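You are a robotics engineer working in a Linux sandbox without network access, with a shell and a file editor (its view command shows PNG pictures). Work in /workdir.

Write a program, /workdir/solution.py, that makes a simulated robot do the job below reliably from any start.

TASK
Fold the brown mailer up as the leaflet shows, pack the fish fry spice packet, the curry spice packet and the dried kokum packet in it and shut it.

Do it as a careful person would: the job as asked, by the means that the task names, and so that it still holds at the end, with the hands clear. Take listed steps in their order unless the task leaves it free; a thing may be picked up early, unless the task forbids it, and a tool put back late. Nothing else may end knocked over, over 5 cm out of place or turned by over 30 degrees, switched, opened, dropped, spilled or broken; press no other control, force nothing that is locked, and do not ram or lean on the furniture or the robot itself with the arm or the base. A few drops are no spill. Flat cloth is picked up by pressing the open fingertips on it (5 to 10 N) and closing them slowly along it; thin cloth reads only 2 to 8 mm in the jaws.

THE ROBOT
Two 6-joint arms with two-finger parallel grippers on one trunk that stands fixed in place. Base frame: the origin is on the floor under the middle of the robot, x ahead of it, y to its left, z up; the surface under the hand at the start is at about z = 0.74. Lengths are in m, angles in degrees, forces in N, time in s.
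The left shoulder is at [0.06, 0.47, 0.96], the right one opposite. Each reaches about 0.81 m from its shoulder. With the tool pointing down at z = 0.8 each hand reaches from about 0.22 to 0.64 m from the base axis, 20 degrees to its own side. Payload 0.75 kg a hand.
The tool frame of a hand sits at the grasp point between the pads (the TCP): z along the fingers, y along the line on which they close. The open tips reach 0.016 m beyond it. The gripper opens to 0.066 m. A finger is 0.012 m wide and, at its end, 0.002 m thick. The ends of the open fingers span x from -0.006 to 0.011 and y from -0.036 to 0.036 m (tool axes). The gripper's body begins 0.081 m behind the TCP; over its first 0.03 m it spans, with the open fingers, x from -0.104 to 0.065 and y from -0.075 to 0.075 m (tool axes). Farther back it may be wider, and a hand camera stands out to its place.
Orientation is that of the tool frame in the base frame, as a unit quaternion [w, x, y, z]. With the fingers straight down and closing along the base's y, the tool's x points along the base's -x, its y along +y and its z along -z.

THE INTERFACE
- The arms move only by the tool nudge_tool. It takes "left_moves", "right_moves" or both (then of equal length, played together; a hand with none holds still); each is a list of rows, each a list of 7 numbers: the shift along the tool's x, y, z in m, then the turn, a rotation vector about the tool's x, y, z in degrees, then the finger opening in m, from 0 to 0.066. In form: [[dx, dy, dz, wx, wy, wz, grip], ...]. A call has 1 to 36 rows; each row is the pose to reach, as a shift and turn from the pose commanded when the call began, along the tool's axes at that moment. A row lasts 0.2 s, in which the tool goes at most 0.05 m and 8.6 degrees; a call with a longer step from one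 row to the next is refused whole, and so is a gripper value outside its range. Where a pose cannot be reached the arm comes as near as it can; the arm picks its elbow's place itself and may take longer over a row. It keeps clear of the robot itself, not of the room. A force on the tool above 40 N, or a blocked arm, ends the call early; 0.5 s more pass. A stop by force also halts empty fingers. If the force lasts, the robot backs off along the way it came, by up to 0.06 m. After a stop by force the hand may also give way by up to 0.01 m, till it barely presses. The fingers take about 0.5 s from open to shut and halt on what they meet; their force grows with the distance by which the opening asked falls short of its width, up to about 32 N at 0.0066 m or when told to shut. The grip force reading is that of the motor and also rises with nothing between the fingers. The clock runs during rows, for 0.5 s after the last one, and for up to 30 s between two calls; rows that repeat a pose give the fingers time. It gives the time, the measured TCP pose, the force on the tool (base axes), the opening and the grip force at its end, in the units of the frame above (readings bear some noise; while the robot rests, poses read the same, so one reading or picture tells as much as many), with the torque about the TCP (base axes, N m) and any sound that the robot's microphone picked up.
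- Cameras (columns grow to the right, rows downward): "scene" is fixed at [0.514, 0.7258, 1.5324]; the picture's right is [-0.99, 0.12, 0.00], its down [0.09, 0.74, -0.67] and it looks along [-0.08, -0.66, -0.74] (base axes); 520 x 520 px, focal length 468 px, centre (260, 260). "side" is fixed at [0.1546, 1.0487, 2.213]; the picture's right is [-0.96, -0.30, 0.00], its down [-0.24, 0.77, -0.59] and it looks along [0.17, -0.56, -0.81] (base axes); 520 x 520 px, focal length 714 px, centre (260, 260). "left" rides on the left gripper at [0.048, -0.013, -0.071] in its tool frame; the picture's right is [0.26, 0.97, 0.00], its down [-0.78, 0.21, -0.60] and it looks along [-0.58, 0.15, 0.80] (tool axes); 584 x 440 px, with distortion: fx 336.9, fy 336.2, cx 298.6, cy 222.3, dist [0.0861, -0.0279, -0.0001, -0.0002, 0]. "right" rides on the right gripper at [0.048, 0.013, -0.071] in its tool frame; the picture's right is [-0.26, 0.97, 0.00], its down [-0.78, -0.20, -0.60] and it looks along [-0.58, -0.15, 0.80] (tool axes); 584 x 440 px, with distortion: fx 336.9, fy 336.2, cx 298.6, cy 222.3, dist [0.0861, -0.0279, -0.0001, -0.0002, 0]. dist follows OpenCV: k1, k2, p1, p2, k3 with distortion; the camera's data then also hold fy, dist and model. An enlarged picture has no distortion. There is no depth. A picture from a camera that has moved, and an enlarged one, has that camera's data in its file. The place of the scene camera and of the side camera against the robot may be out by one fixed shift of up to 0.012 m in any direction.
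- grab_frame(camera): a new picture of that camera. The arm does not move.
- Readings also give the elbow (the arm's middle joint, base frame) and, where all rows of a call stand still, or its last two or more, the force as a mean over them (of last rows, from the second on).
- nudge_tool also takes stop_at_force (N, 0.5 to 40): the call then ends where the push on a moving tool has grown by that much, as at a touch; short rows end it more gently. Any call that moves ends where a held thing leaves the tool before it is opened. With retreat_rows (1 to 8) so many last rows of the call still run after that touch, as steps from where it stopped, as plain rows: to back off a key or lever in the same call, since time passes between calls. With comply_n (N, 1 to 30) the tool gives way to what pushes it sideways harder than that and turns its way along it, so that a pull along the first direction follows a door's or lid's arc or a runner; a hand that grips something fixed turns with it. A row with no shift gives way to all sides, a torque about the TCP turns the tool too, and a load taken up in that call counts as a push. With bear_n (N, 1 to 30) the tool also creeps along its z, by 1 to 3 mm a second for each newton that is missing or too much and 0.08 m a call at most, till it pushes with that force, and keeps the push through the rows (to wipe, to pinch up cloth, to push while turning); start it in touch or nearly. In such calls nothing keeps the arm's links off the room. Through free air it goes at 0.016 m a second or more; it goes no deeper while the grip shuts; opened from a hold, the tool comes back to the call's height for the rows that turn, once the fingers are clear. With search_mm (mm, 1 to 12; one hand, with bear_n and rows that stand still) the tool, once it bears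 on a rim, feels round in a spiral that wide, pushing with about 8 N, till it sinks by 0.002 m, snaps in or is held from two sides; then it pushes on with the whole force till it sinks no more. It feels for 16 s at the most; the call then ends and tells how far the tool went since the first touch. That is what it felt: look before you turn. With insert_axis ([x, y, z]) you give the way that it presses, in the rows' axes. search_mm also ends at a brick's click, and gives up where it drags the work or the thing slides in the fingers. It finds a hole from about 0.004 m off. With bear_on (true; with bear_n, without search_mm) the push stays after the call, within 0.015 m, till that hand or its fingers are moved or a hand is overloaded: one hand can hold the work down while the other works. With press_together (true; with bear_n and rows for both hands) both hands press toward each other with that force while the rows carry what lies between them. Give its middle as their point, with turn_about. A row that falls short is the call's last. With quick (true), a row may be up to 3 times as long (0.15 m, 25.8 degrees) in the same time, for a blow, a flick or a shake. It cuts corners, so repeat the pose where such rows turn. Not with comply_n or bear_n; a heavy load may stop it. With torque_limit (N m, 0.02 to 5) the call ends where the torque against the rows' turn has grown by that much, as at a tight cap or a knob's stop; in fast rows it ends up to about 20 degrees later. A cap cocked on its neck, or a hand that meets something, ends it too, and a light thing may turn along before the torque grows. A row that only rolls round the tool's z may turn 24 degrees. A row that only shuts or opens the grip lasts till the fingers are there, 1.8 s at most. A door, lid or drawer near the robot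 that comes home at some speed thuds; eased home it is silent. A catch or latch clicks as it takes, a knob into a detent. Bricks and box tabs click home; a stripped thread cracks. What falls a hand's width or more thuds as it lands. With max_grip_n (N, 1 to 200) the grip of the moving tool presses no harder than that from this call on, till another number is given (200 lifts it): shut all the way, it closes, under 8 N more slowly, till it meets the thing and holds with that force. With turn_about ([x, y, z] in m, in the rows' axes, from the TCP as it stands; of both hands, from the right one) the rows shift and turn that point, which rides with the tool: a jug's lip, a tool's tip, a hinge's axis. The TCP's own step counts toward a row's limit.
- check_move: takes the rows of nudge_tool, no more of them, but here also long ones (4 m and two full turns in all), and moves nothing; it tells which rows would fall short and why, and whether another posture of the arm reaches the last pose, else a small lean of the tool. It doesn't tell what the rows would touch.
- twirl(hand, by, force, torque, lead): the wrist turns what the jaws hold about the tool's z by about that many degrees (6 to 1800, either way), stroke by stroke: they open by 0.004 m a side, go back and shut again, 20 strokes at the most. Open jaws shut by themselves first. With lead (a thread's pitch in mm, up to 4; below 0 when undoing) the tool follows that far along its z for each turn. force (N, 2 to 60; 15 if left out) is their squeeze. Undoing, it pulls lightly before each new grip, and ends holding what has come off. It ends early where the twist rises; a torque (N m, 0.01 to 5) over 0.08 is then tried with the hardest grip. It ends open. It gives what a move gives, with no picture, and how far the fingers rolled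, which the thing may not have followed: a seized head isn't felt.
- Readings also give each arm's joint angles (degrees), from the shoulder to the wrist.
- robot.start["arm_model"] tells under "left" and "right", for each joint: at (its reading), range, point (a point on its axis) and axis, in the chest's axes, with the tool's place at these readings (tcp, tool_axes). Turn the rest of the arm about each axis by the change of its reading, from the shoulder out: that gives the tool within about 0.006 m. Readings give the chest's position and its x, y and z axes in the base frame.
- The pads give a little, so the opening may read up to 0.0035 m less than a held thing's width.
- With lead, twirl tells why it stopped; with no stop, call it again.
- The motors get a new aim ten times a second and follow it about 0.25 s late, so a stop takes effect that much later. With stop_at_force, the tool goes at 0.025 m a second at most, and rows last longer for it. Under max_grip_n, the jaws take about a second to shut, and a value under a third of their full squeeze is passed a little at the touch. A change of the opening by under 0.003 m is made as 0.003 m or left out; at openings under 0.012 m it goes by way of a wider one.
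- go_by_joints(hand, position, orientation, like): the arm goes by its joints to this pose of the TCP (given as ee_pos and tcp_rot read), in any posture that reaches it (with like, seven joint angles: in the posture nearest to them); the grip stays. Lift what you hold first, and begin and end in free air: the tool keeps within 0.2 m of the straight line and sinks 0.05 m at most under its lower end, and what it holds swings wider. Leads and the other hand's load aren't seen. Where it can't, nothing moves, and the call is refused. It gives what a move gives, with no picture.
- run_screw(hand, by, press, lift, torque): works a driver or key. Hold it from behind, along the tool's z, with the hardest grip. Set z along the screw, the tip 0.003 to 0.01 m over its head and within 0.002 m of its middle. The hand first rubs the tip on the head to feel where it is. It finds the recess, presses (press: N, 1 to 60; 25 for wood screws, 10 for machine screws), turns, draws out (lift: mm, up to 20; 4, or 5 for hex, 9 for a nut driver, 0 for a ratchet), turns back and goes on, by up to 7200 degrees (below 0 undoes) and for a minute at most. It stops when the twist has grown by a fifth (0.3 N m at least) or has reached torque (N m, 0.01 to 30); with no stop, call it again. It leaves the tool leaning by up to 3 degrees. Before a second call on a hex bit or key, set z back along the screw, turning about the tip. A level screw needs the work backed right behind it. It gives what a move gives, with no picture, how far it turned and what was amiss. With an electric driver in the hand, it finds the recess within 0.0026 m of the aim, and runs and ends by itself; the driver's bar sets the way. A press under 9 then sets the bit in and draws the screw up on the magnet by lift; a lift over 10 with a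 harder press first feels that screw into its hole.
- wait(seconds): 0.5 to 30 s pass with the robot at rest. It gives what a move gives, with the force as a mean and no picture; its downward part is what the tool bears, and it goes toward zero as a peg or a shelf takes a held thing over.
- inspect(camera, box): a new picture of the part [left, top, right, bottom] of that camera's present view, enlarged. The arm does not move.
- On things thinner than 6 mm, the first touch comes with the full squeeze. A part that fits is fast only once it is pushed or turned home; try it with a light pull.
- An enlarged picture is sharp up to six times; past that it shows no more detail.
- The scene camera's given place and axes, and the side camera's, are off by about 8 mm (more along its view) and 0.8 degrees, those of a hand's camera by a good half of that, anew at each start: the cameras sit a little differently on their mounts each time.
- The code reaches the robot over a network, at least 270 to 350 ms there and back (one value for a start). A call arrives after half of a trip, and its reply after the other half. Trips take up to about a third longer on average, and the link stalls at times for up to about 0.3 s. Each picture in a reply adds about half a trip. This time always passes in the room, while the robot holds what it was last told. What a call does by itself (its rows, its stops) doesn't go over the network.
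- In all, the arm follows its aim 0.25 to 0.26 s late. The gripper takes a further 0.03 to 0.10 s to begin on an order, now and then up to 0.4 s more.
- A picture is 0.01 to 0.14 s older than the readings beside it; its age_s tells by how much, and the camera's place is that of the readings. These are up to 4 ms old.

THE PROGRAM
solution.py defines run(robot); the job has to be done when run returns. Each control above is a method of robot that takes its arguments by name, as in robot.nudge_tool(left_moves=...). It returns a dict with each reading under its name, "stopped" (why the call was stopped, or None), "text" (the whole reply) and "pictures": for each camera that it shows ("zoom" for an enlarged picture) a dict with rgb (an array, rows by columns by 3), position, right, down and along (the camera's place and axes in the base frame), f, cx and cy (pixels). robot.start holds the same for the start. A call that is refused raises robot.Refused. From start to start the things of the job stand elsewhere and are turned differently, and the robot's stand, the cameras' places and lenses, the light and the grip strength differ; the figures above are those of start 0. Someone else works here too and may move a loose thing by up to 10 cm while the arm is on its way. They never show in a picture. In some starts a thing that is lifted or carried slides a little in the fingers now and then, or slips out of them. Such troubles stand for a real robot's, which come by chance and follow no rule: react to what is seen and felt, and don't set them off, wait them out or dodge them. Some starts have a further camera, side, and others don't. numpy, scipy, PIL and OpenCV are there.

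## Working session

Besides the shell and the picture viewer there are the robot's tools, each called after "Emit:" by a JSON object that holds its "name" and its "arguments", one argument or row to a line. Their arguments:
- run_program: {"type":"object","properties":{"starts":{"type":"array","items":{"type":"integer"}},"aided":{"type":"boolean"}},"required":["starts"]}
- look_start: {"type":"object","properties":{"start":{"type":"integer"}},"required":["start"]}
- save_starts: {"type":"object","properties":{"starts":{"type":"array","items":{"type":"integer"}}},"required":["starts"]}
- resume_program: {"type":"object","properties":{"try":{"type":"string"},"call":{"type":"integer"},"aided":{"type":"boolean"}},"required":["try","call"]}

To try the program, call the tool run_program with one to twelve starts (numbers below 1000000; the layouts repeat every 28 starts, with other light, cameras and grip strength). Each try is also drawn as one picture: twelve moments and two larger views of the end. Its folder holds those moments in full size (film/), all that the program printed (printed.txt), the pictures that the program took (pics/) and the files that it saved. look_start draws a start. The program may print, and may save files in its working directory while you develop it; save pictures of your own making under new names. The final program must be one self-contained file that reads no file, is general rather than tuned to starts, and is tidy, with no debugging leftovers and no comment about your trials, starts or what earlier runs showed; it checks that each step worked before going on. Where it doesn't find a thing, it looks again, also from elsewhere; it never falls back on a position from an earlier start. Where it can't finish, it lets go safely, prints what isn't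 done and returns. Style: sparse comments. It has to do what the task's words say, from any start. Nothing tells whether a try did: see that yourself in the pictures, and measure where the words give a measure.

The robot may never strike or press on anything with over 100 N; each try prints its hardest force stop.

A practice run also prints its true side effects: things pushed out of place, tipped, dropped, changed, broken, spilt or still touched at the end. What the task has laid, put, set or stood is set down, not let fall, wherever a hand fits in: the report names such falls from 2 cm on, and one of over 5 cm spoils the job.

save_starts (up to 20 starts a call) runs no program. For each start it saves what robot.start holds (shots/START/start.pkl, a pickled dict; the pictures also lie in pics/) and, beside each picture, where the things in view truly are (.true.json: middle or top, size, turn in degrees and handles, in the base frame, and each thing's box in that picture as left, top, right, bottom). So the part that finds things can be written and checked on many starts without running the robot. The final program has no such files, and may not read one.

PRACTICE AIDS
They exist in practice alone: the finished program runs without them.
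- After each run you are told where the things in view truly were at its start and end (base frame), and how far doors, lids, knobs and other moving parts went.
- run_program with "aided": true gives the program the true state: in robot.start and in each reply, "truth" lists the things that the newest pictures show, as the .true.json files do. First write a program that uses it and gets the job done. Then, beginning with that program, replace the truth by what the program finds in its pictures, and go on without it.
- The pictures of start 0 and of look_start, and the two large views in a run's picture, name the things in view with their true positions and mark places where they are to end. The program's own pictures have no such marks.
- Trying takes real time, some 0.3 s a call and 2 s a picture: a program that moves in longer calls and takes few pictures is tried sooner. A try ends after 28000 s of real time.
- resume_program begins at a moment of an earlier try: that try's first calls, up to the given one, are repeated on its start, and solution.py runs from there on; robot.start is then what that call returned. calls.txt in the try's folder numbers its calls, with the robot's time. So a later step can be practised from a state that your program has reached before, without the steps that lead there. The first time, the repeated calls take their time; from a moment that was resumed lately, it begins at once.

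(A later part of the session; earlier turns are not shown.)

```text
truly, at the start (base frame, m): brown mailer middle [0.273, 0.084, 0.741], turned -72.0 degrees; fish fry spice packet middle [0.565, -0.291, 0.752], turned 119.0 degrees; brown mailer inside top [0.277, 0.085, 0.743], turned -72.0 degrees; curry spice packet middle [0.479, -0.332, 0.752], turned 112.0 degrees; dried kokum packet middle [0.394, -0.374, 0.752], turned 118.0 degrees; narrow parcel tray middle [0.479, -0.332, 0.745], turned 116.0 degrees; brown mailer right back ear middle [0.394, -0.005, 0.741], turned to 0.0 degrees (shut 90.0, open 0.0); brown mailer right outer wall middle [0.317, -0.049, 0.741], turned to -0.0 degrees (shut 90.0, open 0.0); brown mailer back wall middle [0.357, 0.112, 0.741], turned to -0.0 degrees (shut 90.0, open 0.0); brown mailer right wall top middle [0.33, -0.087, 0.741], turned to 0.0 degrees (shut 90.0, open 0.0); brown mailer right lid wing middle [0.475, 0.026, 0.741], turned to 0.0 degrees (shut 90.0, open 0.0); brown mailer right inner wall middle [0.342, -0.124, 0.741], turned to 0.0 degrees (shut 90.0, open 0.0); brown mailer right front ear middle [0.23, -0.06, 0.741], turned to -0.0 degrees (shut 90.0, open 0.0); brown mailer lid middle [0.439, 0.139, 0.741], turned to -0.0 degrees (shut 90.0, open 0.0); brown mailer front wall middle [0.19, 0.057, 0.741], turned to -0.0 degrees (shut 90.0, open 0.0); brown mailer left back ear middle [0.317, 0.228, 0.741], turned to 0.0 degrees (shut 90.0, open 0.0)
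truly, at the end (base frame, m): brown mailer middle [0.322, 0.112, 0.741], turned -88.0 degrees; fish fry spice packet middle [0.322, 0.126, 0.751], turned 94.0 degrees; brown mailer inside top [0.326, 0.112, 0.743], turned -88.0 degrees; curry spice packet middle [0.323, 0.116, 0.767], turned 92.0 degrees; dried kokum packet middle [0.322, 0.115, 0.783], turned 92.0 degrees; brown mailer left wall top middle [0.318, 0.212, 0.814], turned to 92.1 degrees (shut 90.0, open 0.0); brown mailer left outer wall middle [0.318, 0.216, 0.778], turned to 89.6 degrees (shut 90.0, open 0.0); brown mailer left lid wing middle [0.321, 0.202, 0.786], turned to 94.2 degrees (shut 90.0, open 0.0); brown mailer left front ear middle [0.289, 0.211, 0.777], turned to 89.5 degrees (shut 90.0, open 0.0); brown mailer left inner wall middle [0.318, 0.208, 0.779], turned to 87.3 degrees (shut 90.0, open 0.0); brown mailer left back ear middle [0.346, 0.213, 0.776], turned to 89.5 degrees (shut 90.0, open 0.0); brown mailer right wall top middle [0.326, 0.012, 0.814], turned to 93.5 degrees (shut 90.0, open 0.0); brown mailer right outer wall middle [0.326, 0.009, 0.778], turned to 89.6 degrees (shut 90.0, open 0.0); brown mailer right front ear middle [0.297, 0.011, 0.777], turned to 89.5 degrees (shut 90.0, open 0.0); brown mailer right lid wing middle [0.328, 0.022, 0.786], turned to 92.8 degrees (shut 90.0, open 0.0); brown mailer right inner wall middle [0.326, 0.016, 0.778], turned to 85.9 degrees (shut 90.0, open 0.0)
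truly, parts that move: brown mailer right back ear turns from 90 (shut) to 0 (open) degrees: 0 at the start, -38.1 to 172 on the way, 89.5 at the end; brown mailer right outer wall turns from 90 (shut) to 0 (open) degrees: -0 at the start, -0 to 90.3 on the way, 89.6 at the end; brown mailer back wall turns from 90 (shut) to 0 (open) degrees: -0 at the start, -0 to 151.2 on the way, 91 at the end; brown mailer right wall top turns from 90 (shut) to 0 (open) degrees: 0 at the start, -0.1 to 98.9 on the way, 93.5 at the end; brown mailer right lid wing turns from 90 (shut) to 0 (open) degrees: 0 at the start, -22.5 to 172 on the way, 92.8 at the end; brown mailer right inner wall turns from 90 (shut) to 0 (open) degrees: 0 at the start, 0 to 111 on the way, 85.9 at the end; brown mailer right front ear turns from 90 (shut) to 0 (open) degrees: -0 at the start, -9.5 to 172 on the way, 89.5 at the end; brown mailer lid turns from 90 (shut) to 0 (open) degrees: -0 at the start, -61.1 to 91.5 on the way, 91.4 at the end

start 134: the program ran to its end; ended at 675 s after 349 calls; force stops 0; side effects: none; picture: runs/093_start134/film.png
truly, at the start (base frame, m): brown mailer middle [0.32, 0.203, 0.741], turned -82.0 degrees; fish fry spice packet middle [0.513, -0.182, 0.752], turned 93.0 degrees; brown mailer inside top [0.324, 0.204, 0.743], turned -82.0 degrees; curry spice packet middle [0.418, -0.182, 0.752], turned 86.0 degrees; dried kokum packet middle [0.323, -0.182, 0.752], turned 92.0 degrees; brown mailer back wall middle [0.408, 0.215, 0.741], turned to -0.0 degrees (shut 90.0, open 0.0); brown mailer right back ear middle [0.422, 0.093, 0.741], turned to 0.0 degrees (shut 90.0, open 0.0); brown mailer right outer wall middle [0.339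, 0.065, 0.741], turned to -0.0 degrees (shut 90.0, open 0.0); brown mailer lid middle [0.493, 0.226, 0.741], turned to -0.0 degrees (shut 90.0, open 0.0); brown mailer front wall middle [0.233, 0.192, 0.741], turned to -0.0 degrees (shut 90.0, open 0.0); brown mailer left back ear middle [0.39, 0.336, 0.741], turned to 0.0 degrees (shut 90.0, open 0.0); brown mailer right lid wing middle [0.508, 0.108, 0.741], turned to 0.0 degrees (shut 90.0, open 0.0); brown mailer right wall top middle [0.344, 0.025, 0.741], turned to 0.0 degrees (shut 90.0, open 0.0); brown mailer right front ear middle [0.251, 0.07, 0.741], turned to -0.0 degrees (shut 90.0, open 0.0); brown mailer left outer wall middle [0.302, 0.342, 0.741], turned to -0.0 degrees (shut 90.0, open 0.0); brown mailer right inner wall middle [0.349, -0.013, 0.741], turned to 0.0 degrees (shut 90.0, open 0.0)
truly, at the end (base frame, m): brown mailer middle [0.32, 0.118, 0.741], turned -87.0 degrees; fish fry spice packet middle [0.32, 0.121, 0.751], turned 95.0 degrees; brown mailer inside top [0.324, 0.118, 0.743], turned -87.0 degrees; curry spice packet middle [0.319, 0.115, 0.767], turned 94.0 degrees; dried kokum packet middle [0.319, 0.117, 0.783], turned 93.0 degrees; brown mailer left wall top middle [0.315, 0.218, 0.814], turned to 92.8 degrees (shut 90.0, open 0.0); brown mailer left outer wall middle [0.315, 0.221, 0.778], turned to 89.6 degrees (shut 90.0, open 0.0); brown mailer left lid wing middle [0.318, 0.209, 0.786], turned to 92.3 degrees (shut 90.0, open 0.0); brown mailer left front ear middle [0.286, 0.216, 0.777], turned to 89.5 degrees (shut 90.0, open 0.0); brown mailer left inner wall middle [0.315, 0.214, 0.779], turned to 86.7 degrees (shut 90.0, open 0.0); brown mailer left back ear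 middle [0.343, 0.219, 0.776], turned to 89.5 degrees (shut 90.0, open 0.0); narrow parcel tray middle [0.418, -0.182, 0.745], turned 90.0 degrees; brown mailer right wall top middle [0.325, 0.018, 0.814], turned to 93.7 degrees (shut 90.0, open 0.0); brown mailer right outer wall middle [0.325, 0.014, 0.778], turned to 89.6 degrees (shut 90.0, open 0.0); brown mailer right front ear middle [0.296, 0.016, 0.777], turned to 89.5 degrees (shut 90.0, open 0.0); brown mailer right inner wall middle [0.325, 0.021, 0.778], turned to 85.8 degrees (shut 90.0, open 0.0)
truly, parts that move: brown mailer back wall turns from 90 (shut) to 0 (open) degrees: -0 at the start, -0 to 151.4 on the way, 91 at the end; brown mailer right back ear turns from 90 (shut) to 0 (open) degrees: 0 at the start, -37.9 to 172 on the way, 89.5 at the end; brown mailer right outer wall turns from 90 (shut) to 0 (open) degrees: -0 at the start, -0 to 90.3 on the way, 89.6 at the end; brown mailer lid turns from 90 (shut) to 0 (open) degrees: -0 at the start, -61.4 to 91.5 on the way, 91.5 at the end; brown mailer front wall turns from 90 (shut) to 0 (open) degrees: -0 at the start, -0 to 136.8 on the way, 89.3 at the end; brown mailer left back ear turns from 90 (shut) to 0 (open) degrees: 0 at the start, -45 to 172 on the way, 89.5 at the end; brown mailer right lid wing turns from 90 (shut) to 0 (open) degrees: 0 at the start, -23.7 to 172 on the way, 93.2 at the end; brown mailer right wall top turns from 90 (shut) to 0 (open) degrees: 0 at the start, -0.2 to 99 on the way, 93.7 at the end

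start 135: the program ran to its end; ended at 754 s after 389 calls; force stops 0; side effects: none; picture: runs/093_start135/film.png
truly, at the start (base frame, m): brown mailer middle [0.397, 0.313, 0.741], turned -111.0 degrees; fish fry spice packet middle [0.327, -0.259, 0.752], turned 6.0 degrees; brown mailer inside top [0.4, 0.312, 0.743], turned -111.0 degrees; curry spice packet middle [0.322, -0.164, 0.752], turned -1.0 degrees; dried kokum packet middle [0.317, -0.069, 0.752], turned 5.0 degrees; brown mailer right outer wall middle [0.347, 0.183, 0.741], turned to -0.0 degrees (shut 90.0, open 0.0); brown mailer right wall top middle [0.332, 0.145, 0.741], turned to 0.0 degrees (shut 90.0, open 0.0); brown mailer right back ear middle [0.434, 0.168, 0.741], turned to 0.0 degrees (shut 90.0, open 0.0); brown mailer front wall middle [0.315, 0.345, 0.741], turned to -0.0 degrees (shut 90.0, open 0.0); brown mailer right inner wall middle [0.319, 0.109, 0.741], turned to 0.0 degrees (shut 90.0, open 0.0); brown mailer back wall middle [0.479, 0.282, 0.741], turned to -0.0 degrees (shut 90.0, open 0.0); brown mailer right lid wing middle [0.516, 0.141, 0.741], turned to 0.0 degrees (shut 90.0, open 0.0); brown mailer lid middle [0.56, 0.251, 0.741], turned to -0.0 degrees (shut 90.0, open 0.0); narrow parcel tray middle [0.322, -0.164, 0.745], turned 3.0 degrees; brown mailer left front ear middle [0.359, 0.459, 0.741], turned to -0.0 degrees (shut 90.0, open 0.0); brown mailer left outer wall middle [0.446, 0.444, 0.741], turned to -0.0 degrees (shut 90.0, open 0.0)
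truly, at the end (base frame, m): brown mailer middle [0.344, 0.087, 0.741], turned -60.0 degrees; fish fry spice packet middle [0.339, 0.089, 0.751], turned 120.0 degrees; curry spice packet middle [0.345, 0.083, 0.767], turned -60.0 degrees; dried kokum packet middle [0.34, 0.089, 0.783], turned 119.0 degrees; narrow parcel tray middle [0.325, -0.198, 0.745], turned 0.0 degrees; brown mailer left wall top middle [0.295, 0.174, 0.814], turned to 91.4 degrees (shut 90.0, open 0.0); brown mailer left back ear middle [0.319, 0.187, 0.776], turned to 89.5 degrees (shut 90.0, open 0.0); brown mailer left outer wall middle [0.293, 0.177, 0.778], turned to 89.6 degrees (shut 90.0, open 0.0); brown mailer left lid wing middle [0.301, 0.167, 0.786], turned to 93.0 degrees (shut 90.0, open 0.0); brown mailer left inner wall middle [0.296, 0.17, 0.779], turned to 88.1 degrees (shut 90.0, open 0.0); brown mailer right wall top middle [0.394, 0.0, 0.814], turned to 93.4 degrees (shut 90.0, open 0.0); brown mailer right front ear middle [0.369, -0.015, 0.777], turned to 89.5 degrees (shut 90.0, open 0.0); brown mailer left front ear middle [0.269, 0.159, 0.777], turned to 89.5 degrees (shut 90.0, open 0.0); brown mailer right outer wall middle [0.396, -0.003, 0.778], turned to 89.6 degrees (shut 90.0, open 0.0); brown mailer right lid wing middle [0.391, 0.009, 0.786], turned to 93.3 degrees (shut 90.0, open 0.0); brown mailer right inner wall middle [0.392, 0.003, 0.778], turned to 86.1 degrees (shut 90.0, open 0.0)
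truly, parts that move: brown mailer right outer wall turns from 90 (shut) to 0 (open) degrees: -0 at the start, -0.1 to 90.3 on the way, 89.6 at the end; brown mailer right wall top turns from 90 (shut) to 0 (open) degrees: 0 at the start, -0.2 to 99 on the way, 93.4 at the end; brown mailer right back ear turns from 90 (shut) to 0 (open) degrees: 0 at the start, -37.7 to 172 on the way, 89.5 at the end; brown mailer front wall turns from 90 (shut) to 0 (open) degrees: -0 at the start, -0 to 137.2 on the way, 89.3 at the end; brown mailer right inner wall turns from 90 (shut) to 0 (open) degrees: 0 at the start, 0 to 110.4 on the way, 86.1 at the end; brown mailer back wall turns from 90 (shut) to 0 (open) degrees: -0 at the start, -0 to 150.9 on the way, 91 at the end; brown mailer right lid wing turns from 90 (shut) to 0 (open) degrees: 0 at the start, -22 to 172 on the way, 93.3 at the end; brown mailer lid turns from 90 (shut) to 0 (open) degrees: -0 at the start, -61.6 to 91.5 on the way, 91.4 at the end

start 136: the program ran to its end; ended at 685 s after 346 calls; force stops 0; side effects: none; picture: runs/093_start136/film.png
truly, at the start (base frame, m): brown mailer middle [0.358, 0.204, 0.741], turned -54.0 degrees; fish fry spice packet middle [0.406, -0.256, 0.752], turned -100.0 degrees; brown mailer inside top [0.361, 0.206, 0.743], turned -54.0 degrees; curry spice packet middle [0.498, -0.277, 0.752], turned -107.0 degrees; dried kokum packet middle [0.591, -0.298, 0.752], turned -101.0 degrees; brown mailer front wall middle [0.287, 0.153, 0.741], turned to -0.0 degrees (shut 90.0, open 0.0); brown mailer right front ear middle [0.36, 0.054, 0.741], turned to -0.0 degrees (shut 90.0, open 0.0); brown mailer right outer wall middle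 [0.44, 0.091, 0.741], turned to -0.0 degrees (shut 90.0, open 0.0); brown mailer left front ear middle [0.216, 0.253, 0.741], turned to -0.0 degrees (shut 90.0, open 0.0); brown mailer back wall middle [0.429, 0.256, 0.741], turned to -0.0 degrees (shut 90.0, open 0.0); brown mailer right wall top middle [0.463, 0.058, 0.741], turned to 0.0 degrees (shut 90.0, open 0.0); brown mailer right back ear middle [0.5, 0.155, 0.741], turned to 0.0 degrees (shut 90.0, open 0.0); brown mailer left outer wall middle [0.276, 0.318, 0.741], turned to -0.0 degrees (shut 90.0, open 0.0); brown mailer right inner wall middle [0.486, 0.027, 0.741], turned to 0.0 degrees (shut 90.0, open 0.0); brown mailer left back ear middle [0.356, 0.354, 0.741], turned to 0.0 degrees (shut 90.0, open 0.0); brown mailer left wall top middle [0.253, 0.35, 0.741], turned to 0.0 degrees (shut 90.0, open 0.0)
truly, at the end (base frame, m): brown mailer middle [0.321, 0.114, 0.741], turned -89.0 degrees; fish fry spice packet middle [0.319, 0.12, 0.751], turned -87.0 degrees; brown mailer inside top [0.325, 0.114, 0.743], turned -89.0 degrees; curry spice packet middle [0.319, 0.118, 0.767], turned -88.0 degrees; dried kokum packet middle [0.319, 0.115, 0.783], turned -89.0 degrees; brown mailer left wall top middle [0.32, 0.214, 0.814], turned to 91.7 degrees (shut 90.0, open 0.0); brown mailer left outer wall middle [0.32, 0.217, 0.778], turned to 89.6 degrees (shut 90.0, open 0.0); brown mailer left front ear middle [0.291, 0.213, 0.777], turned to 89.5 degrees (shut 90.0, open 0.0); brown mailer left lid wing middle [0.322, 0.204, 0.786], turned to 93.1 degrees (shut 90.0, open 0.0); brown mailer left inner wall middle [0.32, 0.21, 0.779], turned to 87.7 degrees (shut 90.0, open 0.0); brown mailer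 left back ear middle [0.348, 0.214, 0.776], turned to 89.5 degrees (shut 90.0, open 0.0); brown mailer right wall top middle [0.322, 0.014, 0.814], turned to 93.6 degrees (shut 90.0, open 0.0); brown mailer right outer wall middle [0.322, 0.01, 0.778], turned to 89.6 degrees (shut 90.0, open 0.0); brown mailer right front ear middle [0.293, 0.013, 0.777], turned to 89.5 degrees (shut 90.0, open 0.0); brown mailer right inner wall middle [0.322, 0.017, 0.778], turned to 85.8 degrees (shut 90.0, open 0.0); brown mailer right lid wing middle [0.325, 0.023, 0.786], turned to 92.9 degrees (shut 90.0, open 0.0)
truly, parts that move: brown mailer front wall turns from 90 (shut) to 0 (open) degrees: -0 at the start, -0 to 138.6 on the way, 89.3 at the end; brown mailer right front ear turns from 90 (shut) to 0 (open) degrees: -0 at the start, -9.6 to 172 on the way, 89.5 at the end; brown mailer right outer wall turns from 90 (shut) to 0 (open) degrees: -0 at the start, -0 to 90.4 on the way, 89.6 at the end; brown mailer left front ear turns from 90 (shut) to 0 (open) degrees: -0 at the start, -8.8 to 172 on the way, 89.5 at the end; brown mailer back wall turns from 90 (shut) to 0 (open) degrees: -0 at the start, -0 to 150.3 on the way, 91 at the end; brown mailer right wall top turns from 90 (shut) to 0 (open) degrees: 0 at the start, -0.4 to 99 on the way, 93.6 at the end; brown mailer right back ear turns from 90 (shut) to 0 (open) degrees: 0 at the start, -37.9 to 172 on the way, 89.5 at the end; brown mailer left outer wall turns from 90 (shut) to 0 (open) degrees: -0 at the start, -0 to 90.4 on the way, 89.6 at the end
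```

```bash
cd /workdir; ./sm 093 2>&1 | cut -c1-400 | head -60; wc -l src/*.py
```

```text
093_start125 ('left_latch4', 1004) front_wall:148 left_side:47 left_latch:96 trouble1:15 hold_front1:13 left_side1:29 left_latch1:93 trouble2:15 hold_front2:14 left_side2:29 left_latch2:93 trouble3:15 hold_front3:13 left_side3:28 left_latch3:94 trouble4:14 hold_front4:13 left_side4:28
     TROUBLE the left side wall does not latch [('left_latch', 1322), ('latch', 1294)]
     TROUBLE the left side wall does not latch [('left_latch', 1322), ('latch', 1294)]
     TROUBLE the left side wall does not latch [('left_latch', 1322), ('latch', 1294)]
     TROUBLE the left side wall does not latch [('left_latch', 1322), ('latch', 1294)]
     TROUBLE the left side wall does not latch [('left_latch', 1322), ('latch', 1294)]
     FAILED Trouble('the left side wall does not latch') [('left_latch', 1322), ('latch', 1294)]
093_start126 ('end', 720) trouble1:15 back_wall1:70 front_wall1:81 hold_front1:9 left_ears1:25 left_side1:30 left_latch1:34 left_wing:29
     TROUBLE a move was cut short [('back_wall', 1079), ('set_back', 1061), ('bring', 968), ('slide', 953), ('play', 306)]
093_start127 ('pack4', 612) front_wall:98 trouble1:20 trouble2:20 trouble3:20 trouble4:16
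     TROUBLE the mailer is not to be seen [('pack', 1594), ('inside', 1566), ('look', 883)]
     TROUBLE the mailer is not to be seen [('take_stock', 1735), ('look', 883)]
     TROUBLE the mailer is not to be seen [('take_stock', 1735), ('look', 883)]
     TROUBLE the mailer is not to be seen [('take_stock', 1735), ('look', 883)]
     TROUBLE the mailer is not to be seen [('pack', 1579), ('watch', 1576), ('look', 883)]
     FAILED Trouble('the mailer is not to be seen') [('pack', 1579), ('watch', 1576), ('look', 883)]
093_start128 ('end', 737) back_wall:152 left_wing:31
093_start129 ('end', 710) pack:107 left_wing:29
093_start130 ('end', 837) front_wall:97 left_wing:41 trouble1:16 fold_tuck1:55 left_wing1:31 right_wing1:29 shut1:36
     TROUBLE a move was cut short [('left_wing', 1662), ('fold_wing', 1649), ('hold', 906), ('press', 894), ('go', 311), ('play', 306)]
093_start131 ('end', 731) pack:118 left_wing:29
093_start132 ('end', 686) pack:105 left_wing:29
093_start133 ('end', 679) left_wing:29
093_start134 ('end', 675) left_wing:28
093_start135 ('end', 754) pack:114 left_wing:71
093_start136 ('end', 684) left_wing:30
  321 src/a_core.py
   53 src/b_model.py
  385 src/c_sight.py
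   70 src/d_packets.py
  927 src/m_steps.py
   15 src/n_run.py
   89 src/z_dev.py
 1860 total
```

```bash
cd /workdir; cat src/m_steps.py | sed -n 1,480p
```

```text
# ---------------------------------------------------------------- the job

class Job:
    """Points and leans are given in the mailer's frame for the left hand, and are mirrored for the right."""

    WORK = np.array([0.385, 0.235, -4])
    HOME = np.array([0.33, 0.11, 2])
    LID_VIEW = (-0.02, 0.005, 0.065), -60, 65, 0.31
    FLOOR_VIEW = (0, 0, 0.03), -80, 35, 0.27
    SIDE_VIEW = (0, 0.2, 0.03), -60, 30, 0.3

    def __init__(self, robot):
        self.rig = Rig(robot)
        self.left, self.right = self.rig.left, self.rig.right
        self.scene = Scene(self.rig)
        self.spots, self.packed, self.folded = {}, [], set()
        self.doubts, self.source, self.held = {}, None, np.zeros(3)

    def place(self, point, pose=None):
        x, y, yaw = self.scene.pose if pose is None else pose
        return np.array([x, y, TABLE]) + rot_z(yaw) @ point

    def local(self, point):
        return rot_z(-self.scene.pose[2]) @ (point - self.place((0, 0, 0)))

    def towards(self, arm, vector):
        return rot_z(self.scene.pose[2]) @ (np.array(vector, float) * [1, arm.side, 1])

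    def at(self, arm, point, lean, grip=0.0, finger=0):
        """Pose with one fingertip, or the middle between both, at a point."""
        mirror = np.diag([1, arm.side, 1])
        axes = rot_z(self.scene.pose[2]) @ mirror @ (tool(*lean) if np.ndim(lean) == 1 else lean) @ mirror
        return self.place(mirror @ point) - axes @ (TIP + [0, arm.side * finger * grip / 2, 0]), axes, grip

    def view(self, arm, point, heading, slant, distance):
        spot = self.place(np.array(point) * [1, arm.side, 1])
        return arm.viewing(spot, self.scene.pose[2] + arm.side * heading, slant, distance)

    def look(self, arm, *view, still=False, **guesses):
        """Look at the mailer from a view or from where the hand is, and failing that from farther away."""
        if view:
            arm.travel(self.view(arm, *view))
        if not still:
            self.scene.loosen()
        if self.scene.look(arm, **guesses):
            return
        for heading in (-60, -30, -85):
            arm.travel(self.view(arm, (0.03, 0.03, 0.04), heading, 40, 0.42))
            self.scene.loosen()
            if self.scene.look(arm, **{**guesses, 'shift': 0.2, 'turn': 60}):
                return
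        raise Trouble('the mailer is not to be seen')

    def press(self, poses, force):
        """Bring hands down on what lies at their poses and keep them pressing: {arm: pose}."""
        poses = {arm: (p + UP * lowest(axes), axes, grip) for arm, (p, axes, grip) in poses.items()}
        self.rig.go({arm: [(p + UP * 0.008, *rest)] for arm, (p, *rest) in poses.items()})
        self.rig.go({arm: [pose] for arm, pose in poses.items()}, push=-UP * force, step=0.004)
        for _ in range(3):
            gaps = {arm: max(-0.004, arm.aim[0][2] - arm.read()[0][2]) for arm in poses}
            if max(map(abs, gaps.values())) < 0.002:
                return
            self.rig.go({arm: [arm.shifted(UP * (z - gap)) for z in (0.002, 0)] for arm, gap in gaps.items()},
                        push=-UP * force)

    def hold(self, arm, point, lean, *view, force=18, **guesses):
        """Press on a point of the mailer with one hand, and see with the other that it is there."""
        for _ in range(3):
            p, axes, grip = self.at(arm, point, lean)
            far = np.linalg.norm(p - arm.aim[0]) > 0.045
            if arm.push.any():
                self.leave(arm, height=0.05 if far else 0.01)
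            if far:
                arm.travel((p + UP * 0.09, axes, grip))
            self.press({arm: (p, axes, grip)}, force)
            self.look(self.right if arm is self.left else self.left, *view, **guesses)
            note('hold off', ((arm.read()[0] - self.at(arm, point, lean)[0]) @ rot_z(self.scene.pose[2]) * 1e3).round())  #dev
            if np.linalg.norm((self.at(arm, point, lean)[0] - arm.read()[0])[:2]) < 0.013:
                return
        raise Trouble('the mailer cannot be held down')

    def park(self, arm):
        return np.array([0.3, 0.3 * arm.side + 0.08, 0.98]), tool(-45 * arm.side), OPEN

    def leave(self, *arms, height=0.1):
        self.rig.go({arm: [(arm.read()[0] + UP * z, *arm.aim[1:]) for z in (0, 0.004, height)] for arm in arms})

    def step_aside(self):
        if self.right.push.any():
            self.leave(self.right, height=0.002)
            self.right.go(self.right.shifted(self.towards(self.right, (0, 0.09, 0.06))))

    def slide(self, goal, left_pins):
        """Pin flat parts of the mailer with both hands and move it to goal (x, y, yaw)."""
        start = self.scene.pose
        steps = np.linspace(start, start + 1.1 * (goal - start), 5)
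        paths = {}
        for arm, pins in ((self.left, left_pins), (self.right, ((0, -0.215), (0, -0.14), (0.088, -0.12), (0, -0.07)))):
            for pin in pins:
                path = [arm.pointing(self.place([*pin, 2 * HALF], step)) for step in steps]
                if all(clear_of_stand(p, axes) and arm.solve(p, axes) is not None
                       and np.linalg.norm((p - arm.shoulder)[:2]) > 0.295 for p, axes, _ in path):
                    paths[arm] = path
                    break
            else:
                raise Trouble('the mailer is out of reach')
        self.step_aside()
        self.rig.travel({arm: (path[0][0] + UP * 0.09, *path[0][1:]) for arm, path in paths.items()})
        self.press({arm: path[0] for arm, path in paths.items()}, 9)
        moves = {arm: (arm.sent, []) for arm in paths}
        heights = {arm: arm.read()[0][2] - path[0][0][2] - lowest(path[0][1]) for arm, path in paths.items()}
        for i in range(5):
            for arm, path in paths.items():
                p, axes, grip = path[i]
                way = (path[max(i, 1)][0] - path[max(i, 1) - 1][0]) * [1, 1, 0]
                height = heights[arm] + lowest(axes)
                moves[arm][1].extend(arm.rows([(p + UP * height, axes, grip)], step=0.007,
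                                              push=9 * (0.4 * way / (np.linalg.norm(way) + 0.002) - UP), dwell=0.2))
            count = max(len(rows) for _, rows in moves.values())
            for _, rows in moves.values():
                rows.extend(rows[-1:] * (count - len(rows)))
        self.rig.play(moves, bear_n=7)
        self.leave(*paths)
        self.left.unsure = self.right.unsure = True
        self.scene.expect_pose(goal, 0.005 + 0.15 * np.linalg.norm((goal - start)[:2]), 2 + 0.15 * abs(goal - start)[2])

    def near(self, goal, slack=1):
        """Whether the mailer is near goal; away from the right arm it may be off by less."""
        off = (self.scene.pose - goal) / [0.012, 0.01, 4]
        return max(*np.abs(off), off @ [0.7, 1.3, 0]) < slack

    def bring(self, goal, slack=1, pins=((0, 0.225), (0.035, 0.215), (-0.012, 0.03), (0.005, 0.01))):
        """Slide the mailer, with its side flaps still flat, until it is near goal."""
        for _ in range(4):
            if self.near(goal, slack):
                return
            self.slide(goal, pins)
            self.look(self.left, (0.05, 0.04, 0.03), -55, 45, 0.32)
            slack = 1.2
        if not self.near(goal, 2):
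            raise Trouble('the mailer does not slide into place')

    def pry(self, edge, length, angle):
        """Slide an open left fingertip along the table against a flat flap's edge and lift that by friction."""
        arm, way = self.left, self.towards(self.left, (0, -1, 0))
        p, axes, _ = self.at(arm, (*edge, 0), (-90, 7, -90), OPEN, 1)
        goal = self.place((*edge, 0))

        def pose(ahead, height):
            return p + way * ahead + UP * height, axes, OPEN

        arm.travel(pose(-0.011, 0.07))
        arm.go(pose(-0.011, 0.02), pose(-0.009, 0.008), step=0.015)
        arm.go(pose(-0.007, 0), push=-UP * 4, step=0.003)
        floor = min(0.001, (arm.tip(1) - goal)[2])
        L = []; rec = lambda: L.append('%.1f/%.1f' % tuple((arm.tip(1) - goal) @ np.column_stack([way, UP]) * 1e3)); rec()  #dev
        arm.go(pose(0, floor), push=way * 8 - UP * 3.5, step=0.002, dwell=0.2)
        rec()  #dev
        ahead, start, rows = np.clip((arm.tip(1) - goal) @ way, 0, 0.004), arm.sent, []
        for a in np.radians(np.r_[0, 4, 9:angle:8, angle]):
            rows += arm.rows([pose(ahead + length * (1 - np.cos(a)), floor + length * np.sin(a))],
                             push=7 * (way * np.cos(a) - UP * np.sin(a)))
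        self.rig.play({arm: (start, rows)})
        rec(); self.mark('pried ' + ' '.join(L))  #dev
        arm.go(arm.shifted(-way * 0.004 + UP * 0.002), arm.shifted(-way * 0.025 + UP * 0.02))

    def lift_flap(self, creases, edge, length, angle, least, heading=-45, tries=2):
        """Pry a flap on the left up, and tell whether its creases are seen to stay bent by the least angle."""
        guesses = np.array([0, 2.5, 1.7]) * least / len(creases)
        for tried in range(tries):
            self.pry(edge, length, angle + 3 * tried)
            self.look(self.left, (*edge, 0), heading - 30 * (tried % 2), 33, 0.23, **dict.fromkeys(creases, guesses))
            if sum(self.scene.angles[name] for name in creases) > least:
                return True
        return False

    def find(self):
        self.scene.expect_pose((0.35, 0.18, 0), 0.1, 30)
        self.right.jump(self.park(self.right))
        self.left.jump(self.view(self.left, (0.04, 0, 0), -35, 25, 0.42))
        self.look(self.left, shift=0.2, turn=60)
        self.look(self.left, (0.05, 0, 0), -80, 50, 0.3, still=True)
        self.look(self.left, (0.08, 0.03, 0), 0, 40, 0.26, still=True)
        self.left.travel(self.view(self.left, (0.05, 0, 0), -60, 45, 0.4))
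        yaw = self.scene.pose[2]
        self.look(self.right, (0.03, 0.05, 0), yaw - 90, 55, 0.3, still=True)
        self.look(self.right, (0.03, 0.08, 0), yaw - 35, 45, 0.27, still=True)

    def by_flap(self, name, point, skew, roll=-90, **angles):
        """Pose of the left hand that pinches a flap on the left, for these crease angles."""
        axes, shift = frames(angles)[name]
        return self.at(self.left, axes @ [*point, 0] + shift, axes @ tool(skew - 90, 90, roll))

    def by_wing(self, *stations):
        return [self.by_flap('lwing', (0.18, 0.12), -max(0, back + lid - 30) / 2, back=back, lid=lid, lwing=wing)
                for back, lid, wing in stations]

    def lead(self, there, dwell, back, rise=0.0):
        """Pinch a flap on the left at the first pose, lead it there slowly, pause, and let it go on the way back."""
        arm, (p, axes, _) = self.left, there[0]
        away = self.towards(arm, (0, 0.045, rise))
        arm.travel((p + away + UP * 0.04, axes, 0.036))
        arm.go((p + away, axes, 0.036), (p, axes, 0.036), step=0.015)
        arm.go((p, axes, 0.0), dwell=0.4)
        self.mark('pinched %.1f' % (arm.width() * 1e3))  #dev
        if 0.001 < arm.width() < 0.006:
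            arm.go(*there[1:], step=0.006, dwell=dwell)
            self.mark('farthest w %.1f' % (arm.width() * 1e3))  #dev
            arm.go(*back, step=0.02)
        arm.go(arm.shifted(grip=0.036))
        arm.go(arm.shifted(self.towards(arm, (0, 0.07, 0.03))))

    def raise_back(self):
        """Lift the back wall by the lid's left wing, far enough for the lid to clear what stands behind it."""
        self.bring(np.array([np.clip(self.scene.pose[0] - 0.02, 0.295, 0.34), 0.24, 0]), 1,
                   [(0.175, 0.12), (0.09, 0.12), (0, 0.14), (0.015, 0.02)])
        self.left.travel(self.view(self.left, (0.08, 0.05, 0), -50, 35, 0.32))
        if self.scene.angles['lwing'] < 18:
            self.hold(self.right, (0.09, 0.12, 0.003), (-58, 42, 0))
            self.lift_flap(['lwing'], (0.182, 0.1555), 0.0631, 54, 15)
        self.hold(self.right, (max(-0.01, 0.305 - self.scene.pose[0]), 0.05, 0.003), (-50, 42, 0))
        stations = [(self.scene.angles['back'], 0, 45), (22, 7, 40), (45, 7, 30), (70, 3, 20), (100, -10, 10)]
        self.lead(self.by_wing(*stations), 2, self.by_wing((70, -5, 15), (50, -3, 20)), 0.012)
        self.leave(self.right)
        self.scene.expect(8, lid=-3, lwing=10)
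        self.look(self.left, (0.06, 0.03, 0.04), -60, 50, 0.32, back=(0, 25, 45))

    def set_back(self):
        """Bend the back wall well past upright, so that it stays up."""
        self.bring(self.WORK + [0.012, 0, -2])
        self.hold(self.right, (-0.028, 0.06, 0.003), (-62, 45, 0))
        back, lid = self.scene.angles['back'], self.scene.angles['lid']
        stations = [(75, -5, 15), (92, -12, 10), (112, -30, 5), (132, -48, 0), (158, -68, -10), (168, -74, -12)]
        self.lead(self.by_wing((back, lid, 22 if back < 55 else 5), *(s for s in stations if s[0] > back + 25)),
                  6, self.by_wing((135, -58, -10), (110, -48, -10), (84, -35, -5)))
        self.leave(self.right, height=0.04)
        self.scene.expect(10, lwing=0, rwing=-5, lbe=-15, rbe=-15)
        self.look(self.left, (0.04, 0.03, 0.05), -60, 55, 0.32, back=(42, 65, 80), lid=(-3, -20, -30))

    def back_wall(self):
        self.doubts = dict(back=(0, 25, 45, 65, 80), lid=(0, 0, -3, -20, -30))
        for attempt in range(7):
            if self.folded or self.scene.angles['back'] > (72 if attempt < 4 else 66):
                return
            if self.scene.angles['back'] < 22:
                self.raise_back()
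            else:
                self.set_back()
        raise Trouble('the back wall does not stay up')

    def pushing(self, arm, angles, name, edge, depth, lean, grip, finger, aside=0):
        """Pose in which a finger's flank bears on a panel's free edge, or its tip on the panel's outer face."""
        axes, shift = frames(angles)[name]
        heading, tilt = lean
        flank = tool(heading, tilt + (5 if finger > 0 else -20))[:, 2]
        way = flank if flank @ axes[:, 2] < 0 else axes @ rot_z(heading)[:, 0]
        tip = axes @ [*edge, -HALF] + shift + depth * way - 0.003 * (finger < 0) * tool(heading, tilt + 90)[:, 2]
        return self.at(arm, tip, rot(np.radians(aside) * rot_z(heading)[:, 0]) @ tool(heading, tilt, -90), grip, finger)

    def lift_front(self):
        """Lift the front wall by its left ear, far enough for a finger to get under it."""
        def by_ear(*stations):
            return [self.by_flap('lfe', (-0.092, 0.123), 0.6 * front, front=front, lfe=ear) for front, ear in stations]

        self.hold(self.right, (0.018, 0.068, 0.003), (-76, 46, 0), (-0.06, 0.1, 0), -60, 40, 0.26)
        if self.scene.angles['lfe'] < 20:
            self.lift_flap(['lfe'], (-0.085, 0.148), 0.048, 66, 15, -85)
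        self.lead(by_ear((self.scene.angles['front'], 50), (25, 50), (50, 45), (68, 35)), 1,
                  by_ear((45, 30), (32, 28)), 0.012)
        self.scene.expect(8, lfe=25)
        self.look(self.left, (-0.06, 0.03, 0.02), -85, 45, 0.26, front=(0, 22))

    def sweep_front(self):
        """Push the front wall well past upright, so that it stays up."""
        arm = self.left
        self.hold(self.right, (0.024, 0.089, 0.003), (-76, 45, 0))
        angles = np.r_[self.scene.angles['front']:140:12, 146]
        path = [self.pushing(arm, {'front': a}, 'front', (-0.125, -0.026),
                             np.interp(a, (4, 15, 50, 100, 146), (0, 0.013, 0.013, 0.026, 0.018)),
                             (0, np.interp(a, (50, 135), (6, 28))), np.interp(a, (70, 120), (OPEN, 0.03)), 1)
                for a in angles]
        path = [(p, axes @ rot_z(180), grip) for p, axes, grip in path]
        clear = self.towards(arm, (-0.008, 0, 0))
        arm.travel((path[0][0] + clear + UP * 0.06, *path[0][1:]))
        arm.go((path[0][0] + clear, *path[0][1:]), step=0.02)
        self.right.go(self.right.aim, push=self.towards(arm, (-4, 0, -18)))
        arm.go(*path, step=0.003, dwell=5)
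        self.mark('front held')  #dev
        self.right.go(self.right.aim, push=-UP * 18)
        back = path[max(0, np.searchsorted(angles, 66) - 1):][::-1]
        arm.go(*back, (back[-1][0] + clear + UP * 0.07, *back[-1][1:]), step=0.02)
        self.scene.expect(15, lfe=5, rfe=-5)
        self.look(arm, (-0.02, 0.03, 0.04), -100, 45, 0.3, front=(15, 40, 60, 80))

    def front_wall(self):
        self.doubts = dict(front=(0, 20, 50, 78))
        sweeps = 0
        for _ in range(7):
            if self.folded:
                break
            self.bring(self.WORK, 2)
            if self.scene.angles['front'] > (70 if sweeps < 2 else 58):
                break
            if self.scene.angles['front'] < 11:
                self.lift_front()
            else:
                self.sweep_front()
                sweeps += 1
        else:
            raise Trouble('the front wall does not stay up')
        self.step_aside()
        zoom(self)  #dev

    def hold_front(self):
        """Keep the front wall upright and the mailer down with the right hand."""
        arm, lean = self.right, (-90, 45, 0)
        self.look(self.left, (0, 0.07, 0.03), -80, 50, 0.27)
        p, axes, grip = self.at(arm, on(self.scene.angles, 'front', -0.107, 0.065), lean, 0.05)
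        arm.travel((p - 0.05 * axes[:, 2], axes, grip))
        arm.go((p, axes, grip))
        pose = self.at(arm, (-0.0515, 0.065, 0.056), lean)
        arm.go(pose, step=0.004, dwell=0.6)
        self.mark('front pinched %.1f' % (arm.width() * 1e3))  #dev
        if not 0.001 < arm.width() < 0.006:
            raise Trouble('the front wall is not in the grip')
        arm.go(pose, push=-UP * 10)
        self.scene.expect(3, front=88)
        self.scene.expect_pose()
        self.look(self.left)

    def fold_in(self, arm, crease, axes, finger, radii, force, gap):
        """Push a side flap round its crease with one finger and pinch it flat; tell whether both layers were felt.

        Until the pinch, the other finger stays a gap behind the panel that the flap folds on to.
        """
        def pose(inside, outside, grip, finger):
            return self.at(arm, crease + axes @ [inside, outside, 0], axes @ tool(-90, 50, 0), grip, finger)

        def station(angle, radius, behind):
            c, s = np.cos(np.radians(angle)), np.sin(np.radians(angle))
            inside = radius * s - 0.004 * c
            return pose(finger * inside, radius * c + 0.004 * s, np.clip(inside + behind, 0, OPEN), finger)

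        angles = (-45, -10, 20, 45, 70, 90, 110, 135)
        path = [station(a, np.interp(a, (45, 110), radii), gap) for a in angles[:-1]]
        path.append(station(angles[-1], radii[1] - 0.005, gap - 0.006))
        out = self.towards(arm, (0, 0.05, 0.02))
        arm.travel((path[0][0] + out, *path[0][1:]))
        first, rows = arm.sent, []
        for a, stop in zip(angles, path):
            way = self.towards(arm, axes @ rot_z(-finger * a) @ [finger, 0, 0])
            rows += arm.rows([stop], way * np.interp(a, (-10, 45, 90, 135), (0, force, force, 0)), step=0.012)
        self.rig.play({arm: (first, rows)})
        arm.go(pose(finger * 0.0015, -0.016, 0.0, 0), step=0.006, dwell=1)
        self.mark('flap pinched %.1f' % (arm.width() * 1e3))  #dev
        double = 0.0028 < arm.width() < 0.008
        arm.go(*path[:4:-1], (path[5][0] + out, *path[5][1:]), step=0.012)
        self.mark('flap free')  #dev
        return double

    def fold_ear(self, arm, name, *view):
        end, self.doubts = 1 if name[1] == 'b' else -1, {name: (-10, 40, 90)}
        for tried in range(3):
            felt = self.fold_in(arm, np.array([end * 0.0515, 0.1, 0.014]), np.eye(3), -end, (0.036, 0.03), 2.2, 0.014)
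            self.look(arm, *view, **({name: (94,)} if felt else self.doubts))
            if felt or tried == 2 and self.scene.angles[name] > 86:
                return self.folded.add(name)
        raise Trouble(f'an ear on the {arm.name} does not fold in')

    def left_ears(self):
        for name in ('lfe', 'lbe'):
            if name not in self.folded:
                self.fold_ear(self.left, name, (0, 0.09, 0.03), -80, 40, 0.25)

    def rolling(self, arm, *stations):
        """Poses that lead an inner wall through stations (outer wall, knee, tilt, opening, depth)."""
        return [self.pushing(arm, {'lout': out, 'ltop': knee / 4, 'lin': knee * 3 / 4}, 'lin', (-0.018, 0.2555), depth,
                             (-90, tilt), grip, -1, 6) for out, knee, tilt, grip, depth in stations]

    def under(self, arm, y, z):
        return self.at(arm, (-0.018, y, z), tool(-90, 42, -90))

    def astride(self, arm, y, z, grip=0.0, finger=0):
        return self.at(arm, (-0.018, y, z), rot_y(-6) @ tool(-90, 0, -90), grip, finger)

    def roll_over(self, arm, *lead_in):
        """Roll a side wall over its ears, ending with the fingers astride it.

        The finger bears near the knee at first and slides out from there, so that both of the knee's creases bend.
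        """
        outer, top, inner = (self.scene.angles[arm.name[0] + name] for name in ('out', 'top', 'in'))
        if outer > 35 and top + inner > 55:
            path = [self.at(arm, on({'lout': out}, 'lout', -0.018, 0.166, -0.005),
                            rot_y(-6) @ tool(-90, min(45, 90 - out), -90), OPEN, 1) for out in (38, 50, 70, 88)]
            path.insert(0, (path[0][0] + self.towards(arm, (0, 0.05, 0.05)), *path[0][1:]))
        else:
            path = [*lead_in, *self.rolling(
                arm, (45, 28, 42, 0, 0.045), (60, 35, 42, 0, 0.045), (75, 45, 35, 0, 0.045), (88, 50, 25, 0.02, 0.05),
                (90, 65, 15, 0.05, 0.05), (90, 82, 5, OPEN, 0.036), (90, 100, 0, OPEN, 0.026))]
        path += self.rolling(arm, (90, 120, 0, 0.056, 0.024), (90, 140, 0, 0.044, 0.024), (90, 160, 0, 0.028, 0.024))
        arm.travel(path[0])
        arm.go(*path[1:], step=0.012)
        self.mark('rolled')  #dev

    def fork(self, arm, upper, lower, height):
        """Pose with one fingertip on a side wall's top and the other against its inner wall."""
        across = np.array([0.042, upper - lower, 0.022])
        width = np.linalg.norm(across)
        y = across / width
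        z = rot(y * np.radians(25)) @ np.cross(y, [0, -1, 0])
        z /= np.linalg.norm(z)
        return self.at(arm, (0.034, upper, height), np.column_stack([np.cross(y, z), y, z]), width, 1)

    def drag_home(self, arm):
        """Pinch a rolled wall low down, then push its inner wall outward and drag it down with one fingertip."""
        arm.go(self.astride(arm, 0.1, 0.03, 0.04), self.astride(arm, 0.1, 0.013, 0.04), step=0.008)
        arm.go(self.astride(arm, 0.1, 0.014), dwell=0.6)
        self.m(arm, 'pinched')  #dev
        if not 0.006 < arm.width() < 0.013:
            raise Trouble(f'the {arm.name} side wall is not rolled over')
        offset = np.clip((arm.read()[0] - arm.aim[0]) @ self.towards(arm, (0, 1, 0)), -0.003, 0.007)
        arm.go(self.astride(arm, 0.0955 + offset, 0.02, 0.02, -1), step=0.003)
        arm.go(self.astride(arm, 0.099 + offset, 0.02, 0.02, -1), push=self.towards(arm, (0, 3, 0)), step=0.001)
        self.m(arm, 'pushed')  #dev
        arm.go(self.astride(arm, 0.099 + offset, 0.012, 0.02, -1), push=self.towards(arm, (0, 3, -4)), step=0.001)
        self.m(arm, 'dragged')  #dev
        arm.go(self.astride(arm, 0.09 + offset, 0.014, 0.02, -1), self.astride(arm, 0.09, 0.03, 0.02, -1),
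               self.astride(arm, 0.09, 0.06, 0.05, -1), step=0.012)
        return offset

    def press_home(self, arm, offset):
        """Press a rolled wall's top down while the other finger holds its inner wall closed."""
        def push(outward, down):
            return self.towards(arm, (0, outward, -down))

        hover = self.fork(arm, 0.103 + offset, 0.091 + offset, 0.089)
        arm.go(hover, push=push(3.5, 0), step=0.012)
        self.m(arm, 'hover')  #dev
        arm.go(self.fork(arm, 0.103 + offset, 0.091 + offset, 0.081), push=push(4, 4), step=0.002)
        self.m(arm, 'landed')  #dev
        for lower in (0.0925 + offset, 0.0955 + offset):
            arm.go(self.fork(arm, 0.1 + offset, lower, 0.08), push=push(4, 5), step=0.001, turn=2)
            self.m(arm, 'closed')  #dev
            arm.go(self.fork(arm, 0.1 + offset, lower, 0.075), push=push(7, 24), step=0.0008, dwell=0.4)
            self.m(arm, 'pressed')  #dev
            if self.rig.clicks or arm.tip(1)[2] < TABLE + 0.07:
                break
        arm.go(hover, step=0.004)
        arm.go(self.astride(arm, 0.09, 0.06, 0.05, -1), step=0.012)

    def m(self, arm, t):  #dev
        R = rot_z(-self.scene.pose[2]); o = self.place([0, 0, 0])  #dev
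        self.mark('%s up %s low %s F %s click %d' % (t, (R @ (arm.tip(1) - o) * 1e3).round(1), (R @ (arm.tip(-1) - o) * 1e3).round(1), arm.force().round(), self.rig.clicks))  #dev

    def latch(self, arm):
        """Work a rolled wall's tab into its slot, until it clicks."""
        for _ in range(3):
            self.press_home(arm, self.drag_home(arm))
            if self.rig.clicks:
                angles = {'out': 89.7, 'top': 90, 'in': 89.5, 'fe': 89.5, 'be': 89.5}
                self.scene.lock(front=89.7, back=90, **{arm.name[0] + name: angle for name, angle in angles.items()})
                return
        raise Trouble(f'the {arm.name} side wall does not latch')

    def side_states(self, arm):
        """How a side flap may stand when the work on it has broken off."""
        names = [arm.name[0] + name for name in ('out', 'top', 'in')]
        states = np.array([(0, 0, 0), (0, 6, 10), (28, 8, 6), (48, 30, 20), (48, 25, 72), (50, 46, 62), (90, 75, 105)])
        unlike = np.abs(states - [self.scene.angles[name] for name in names]).sum(1)
        return dict(zip(names, states[np.argsort(-unlike)].T))

    def straighten_back(self):
        """Draw a sagging back wall forward, or its ear props the side wall up."""
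        back, lid, wing = (self.scene.angles[name] for name in ('back', 'lid', 'lwing'))
        self.lead(self.by_wing((back, lid, wing), (96, lid, wing)), 1, self.by_wing((86, lid, wing)))
        self.scene.expect(3, back=83)
        self.look(self.left, (0, 0.16, 0.02), -60, 40, 0.28)
```

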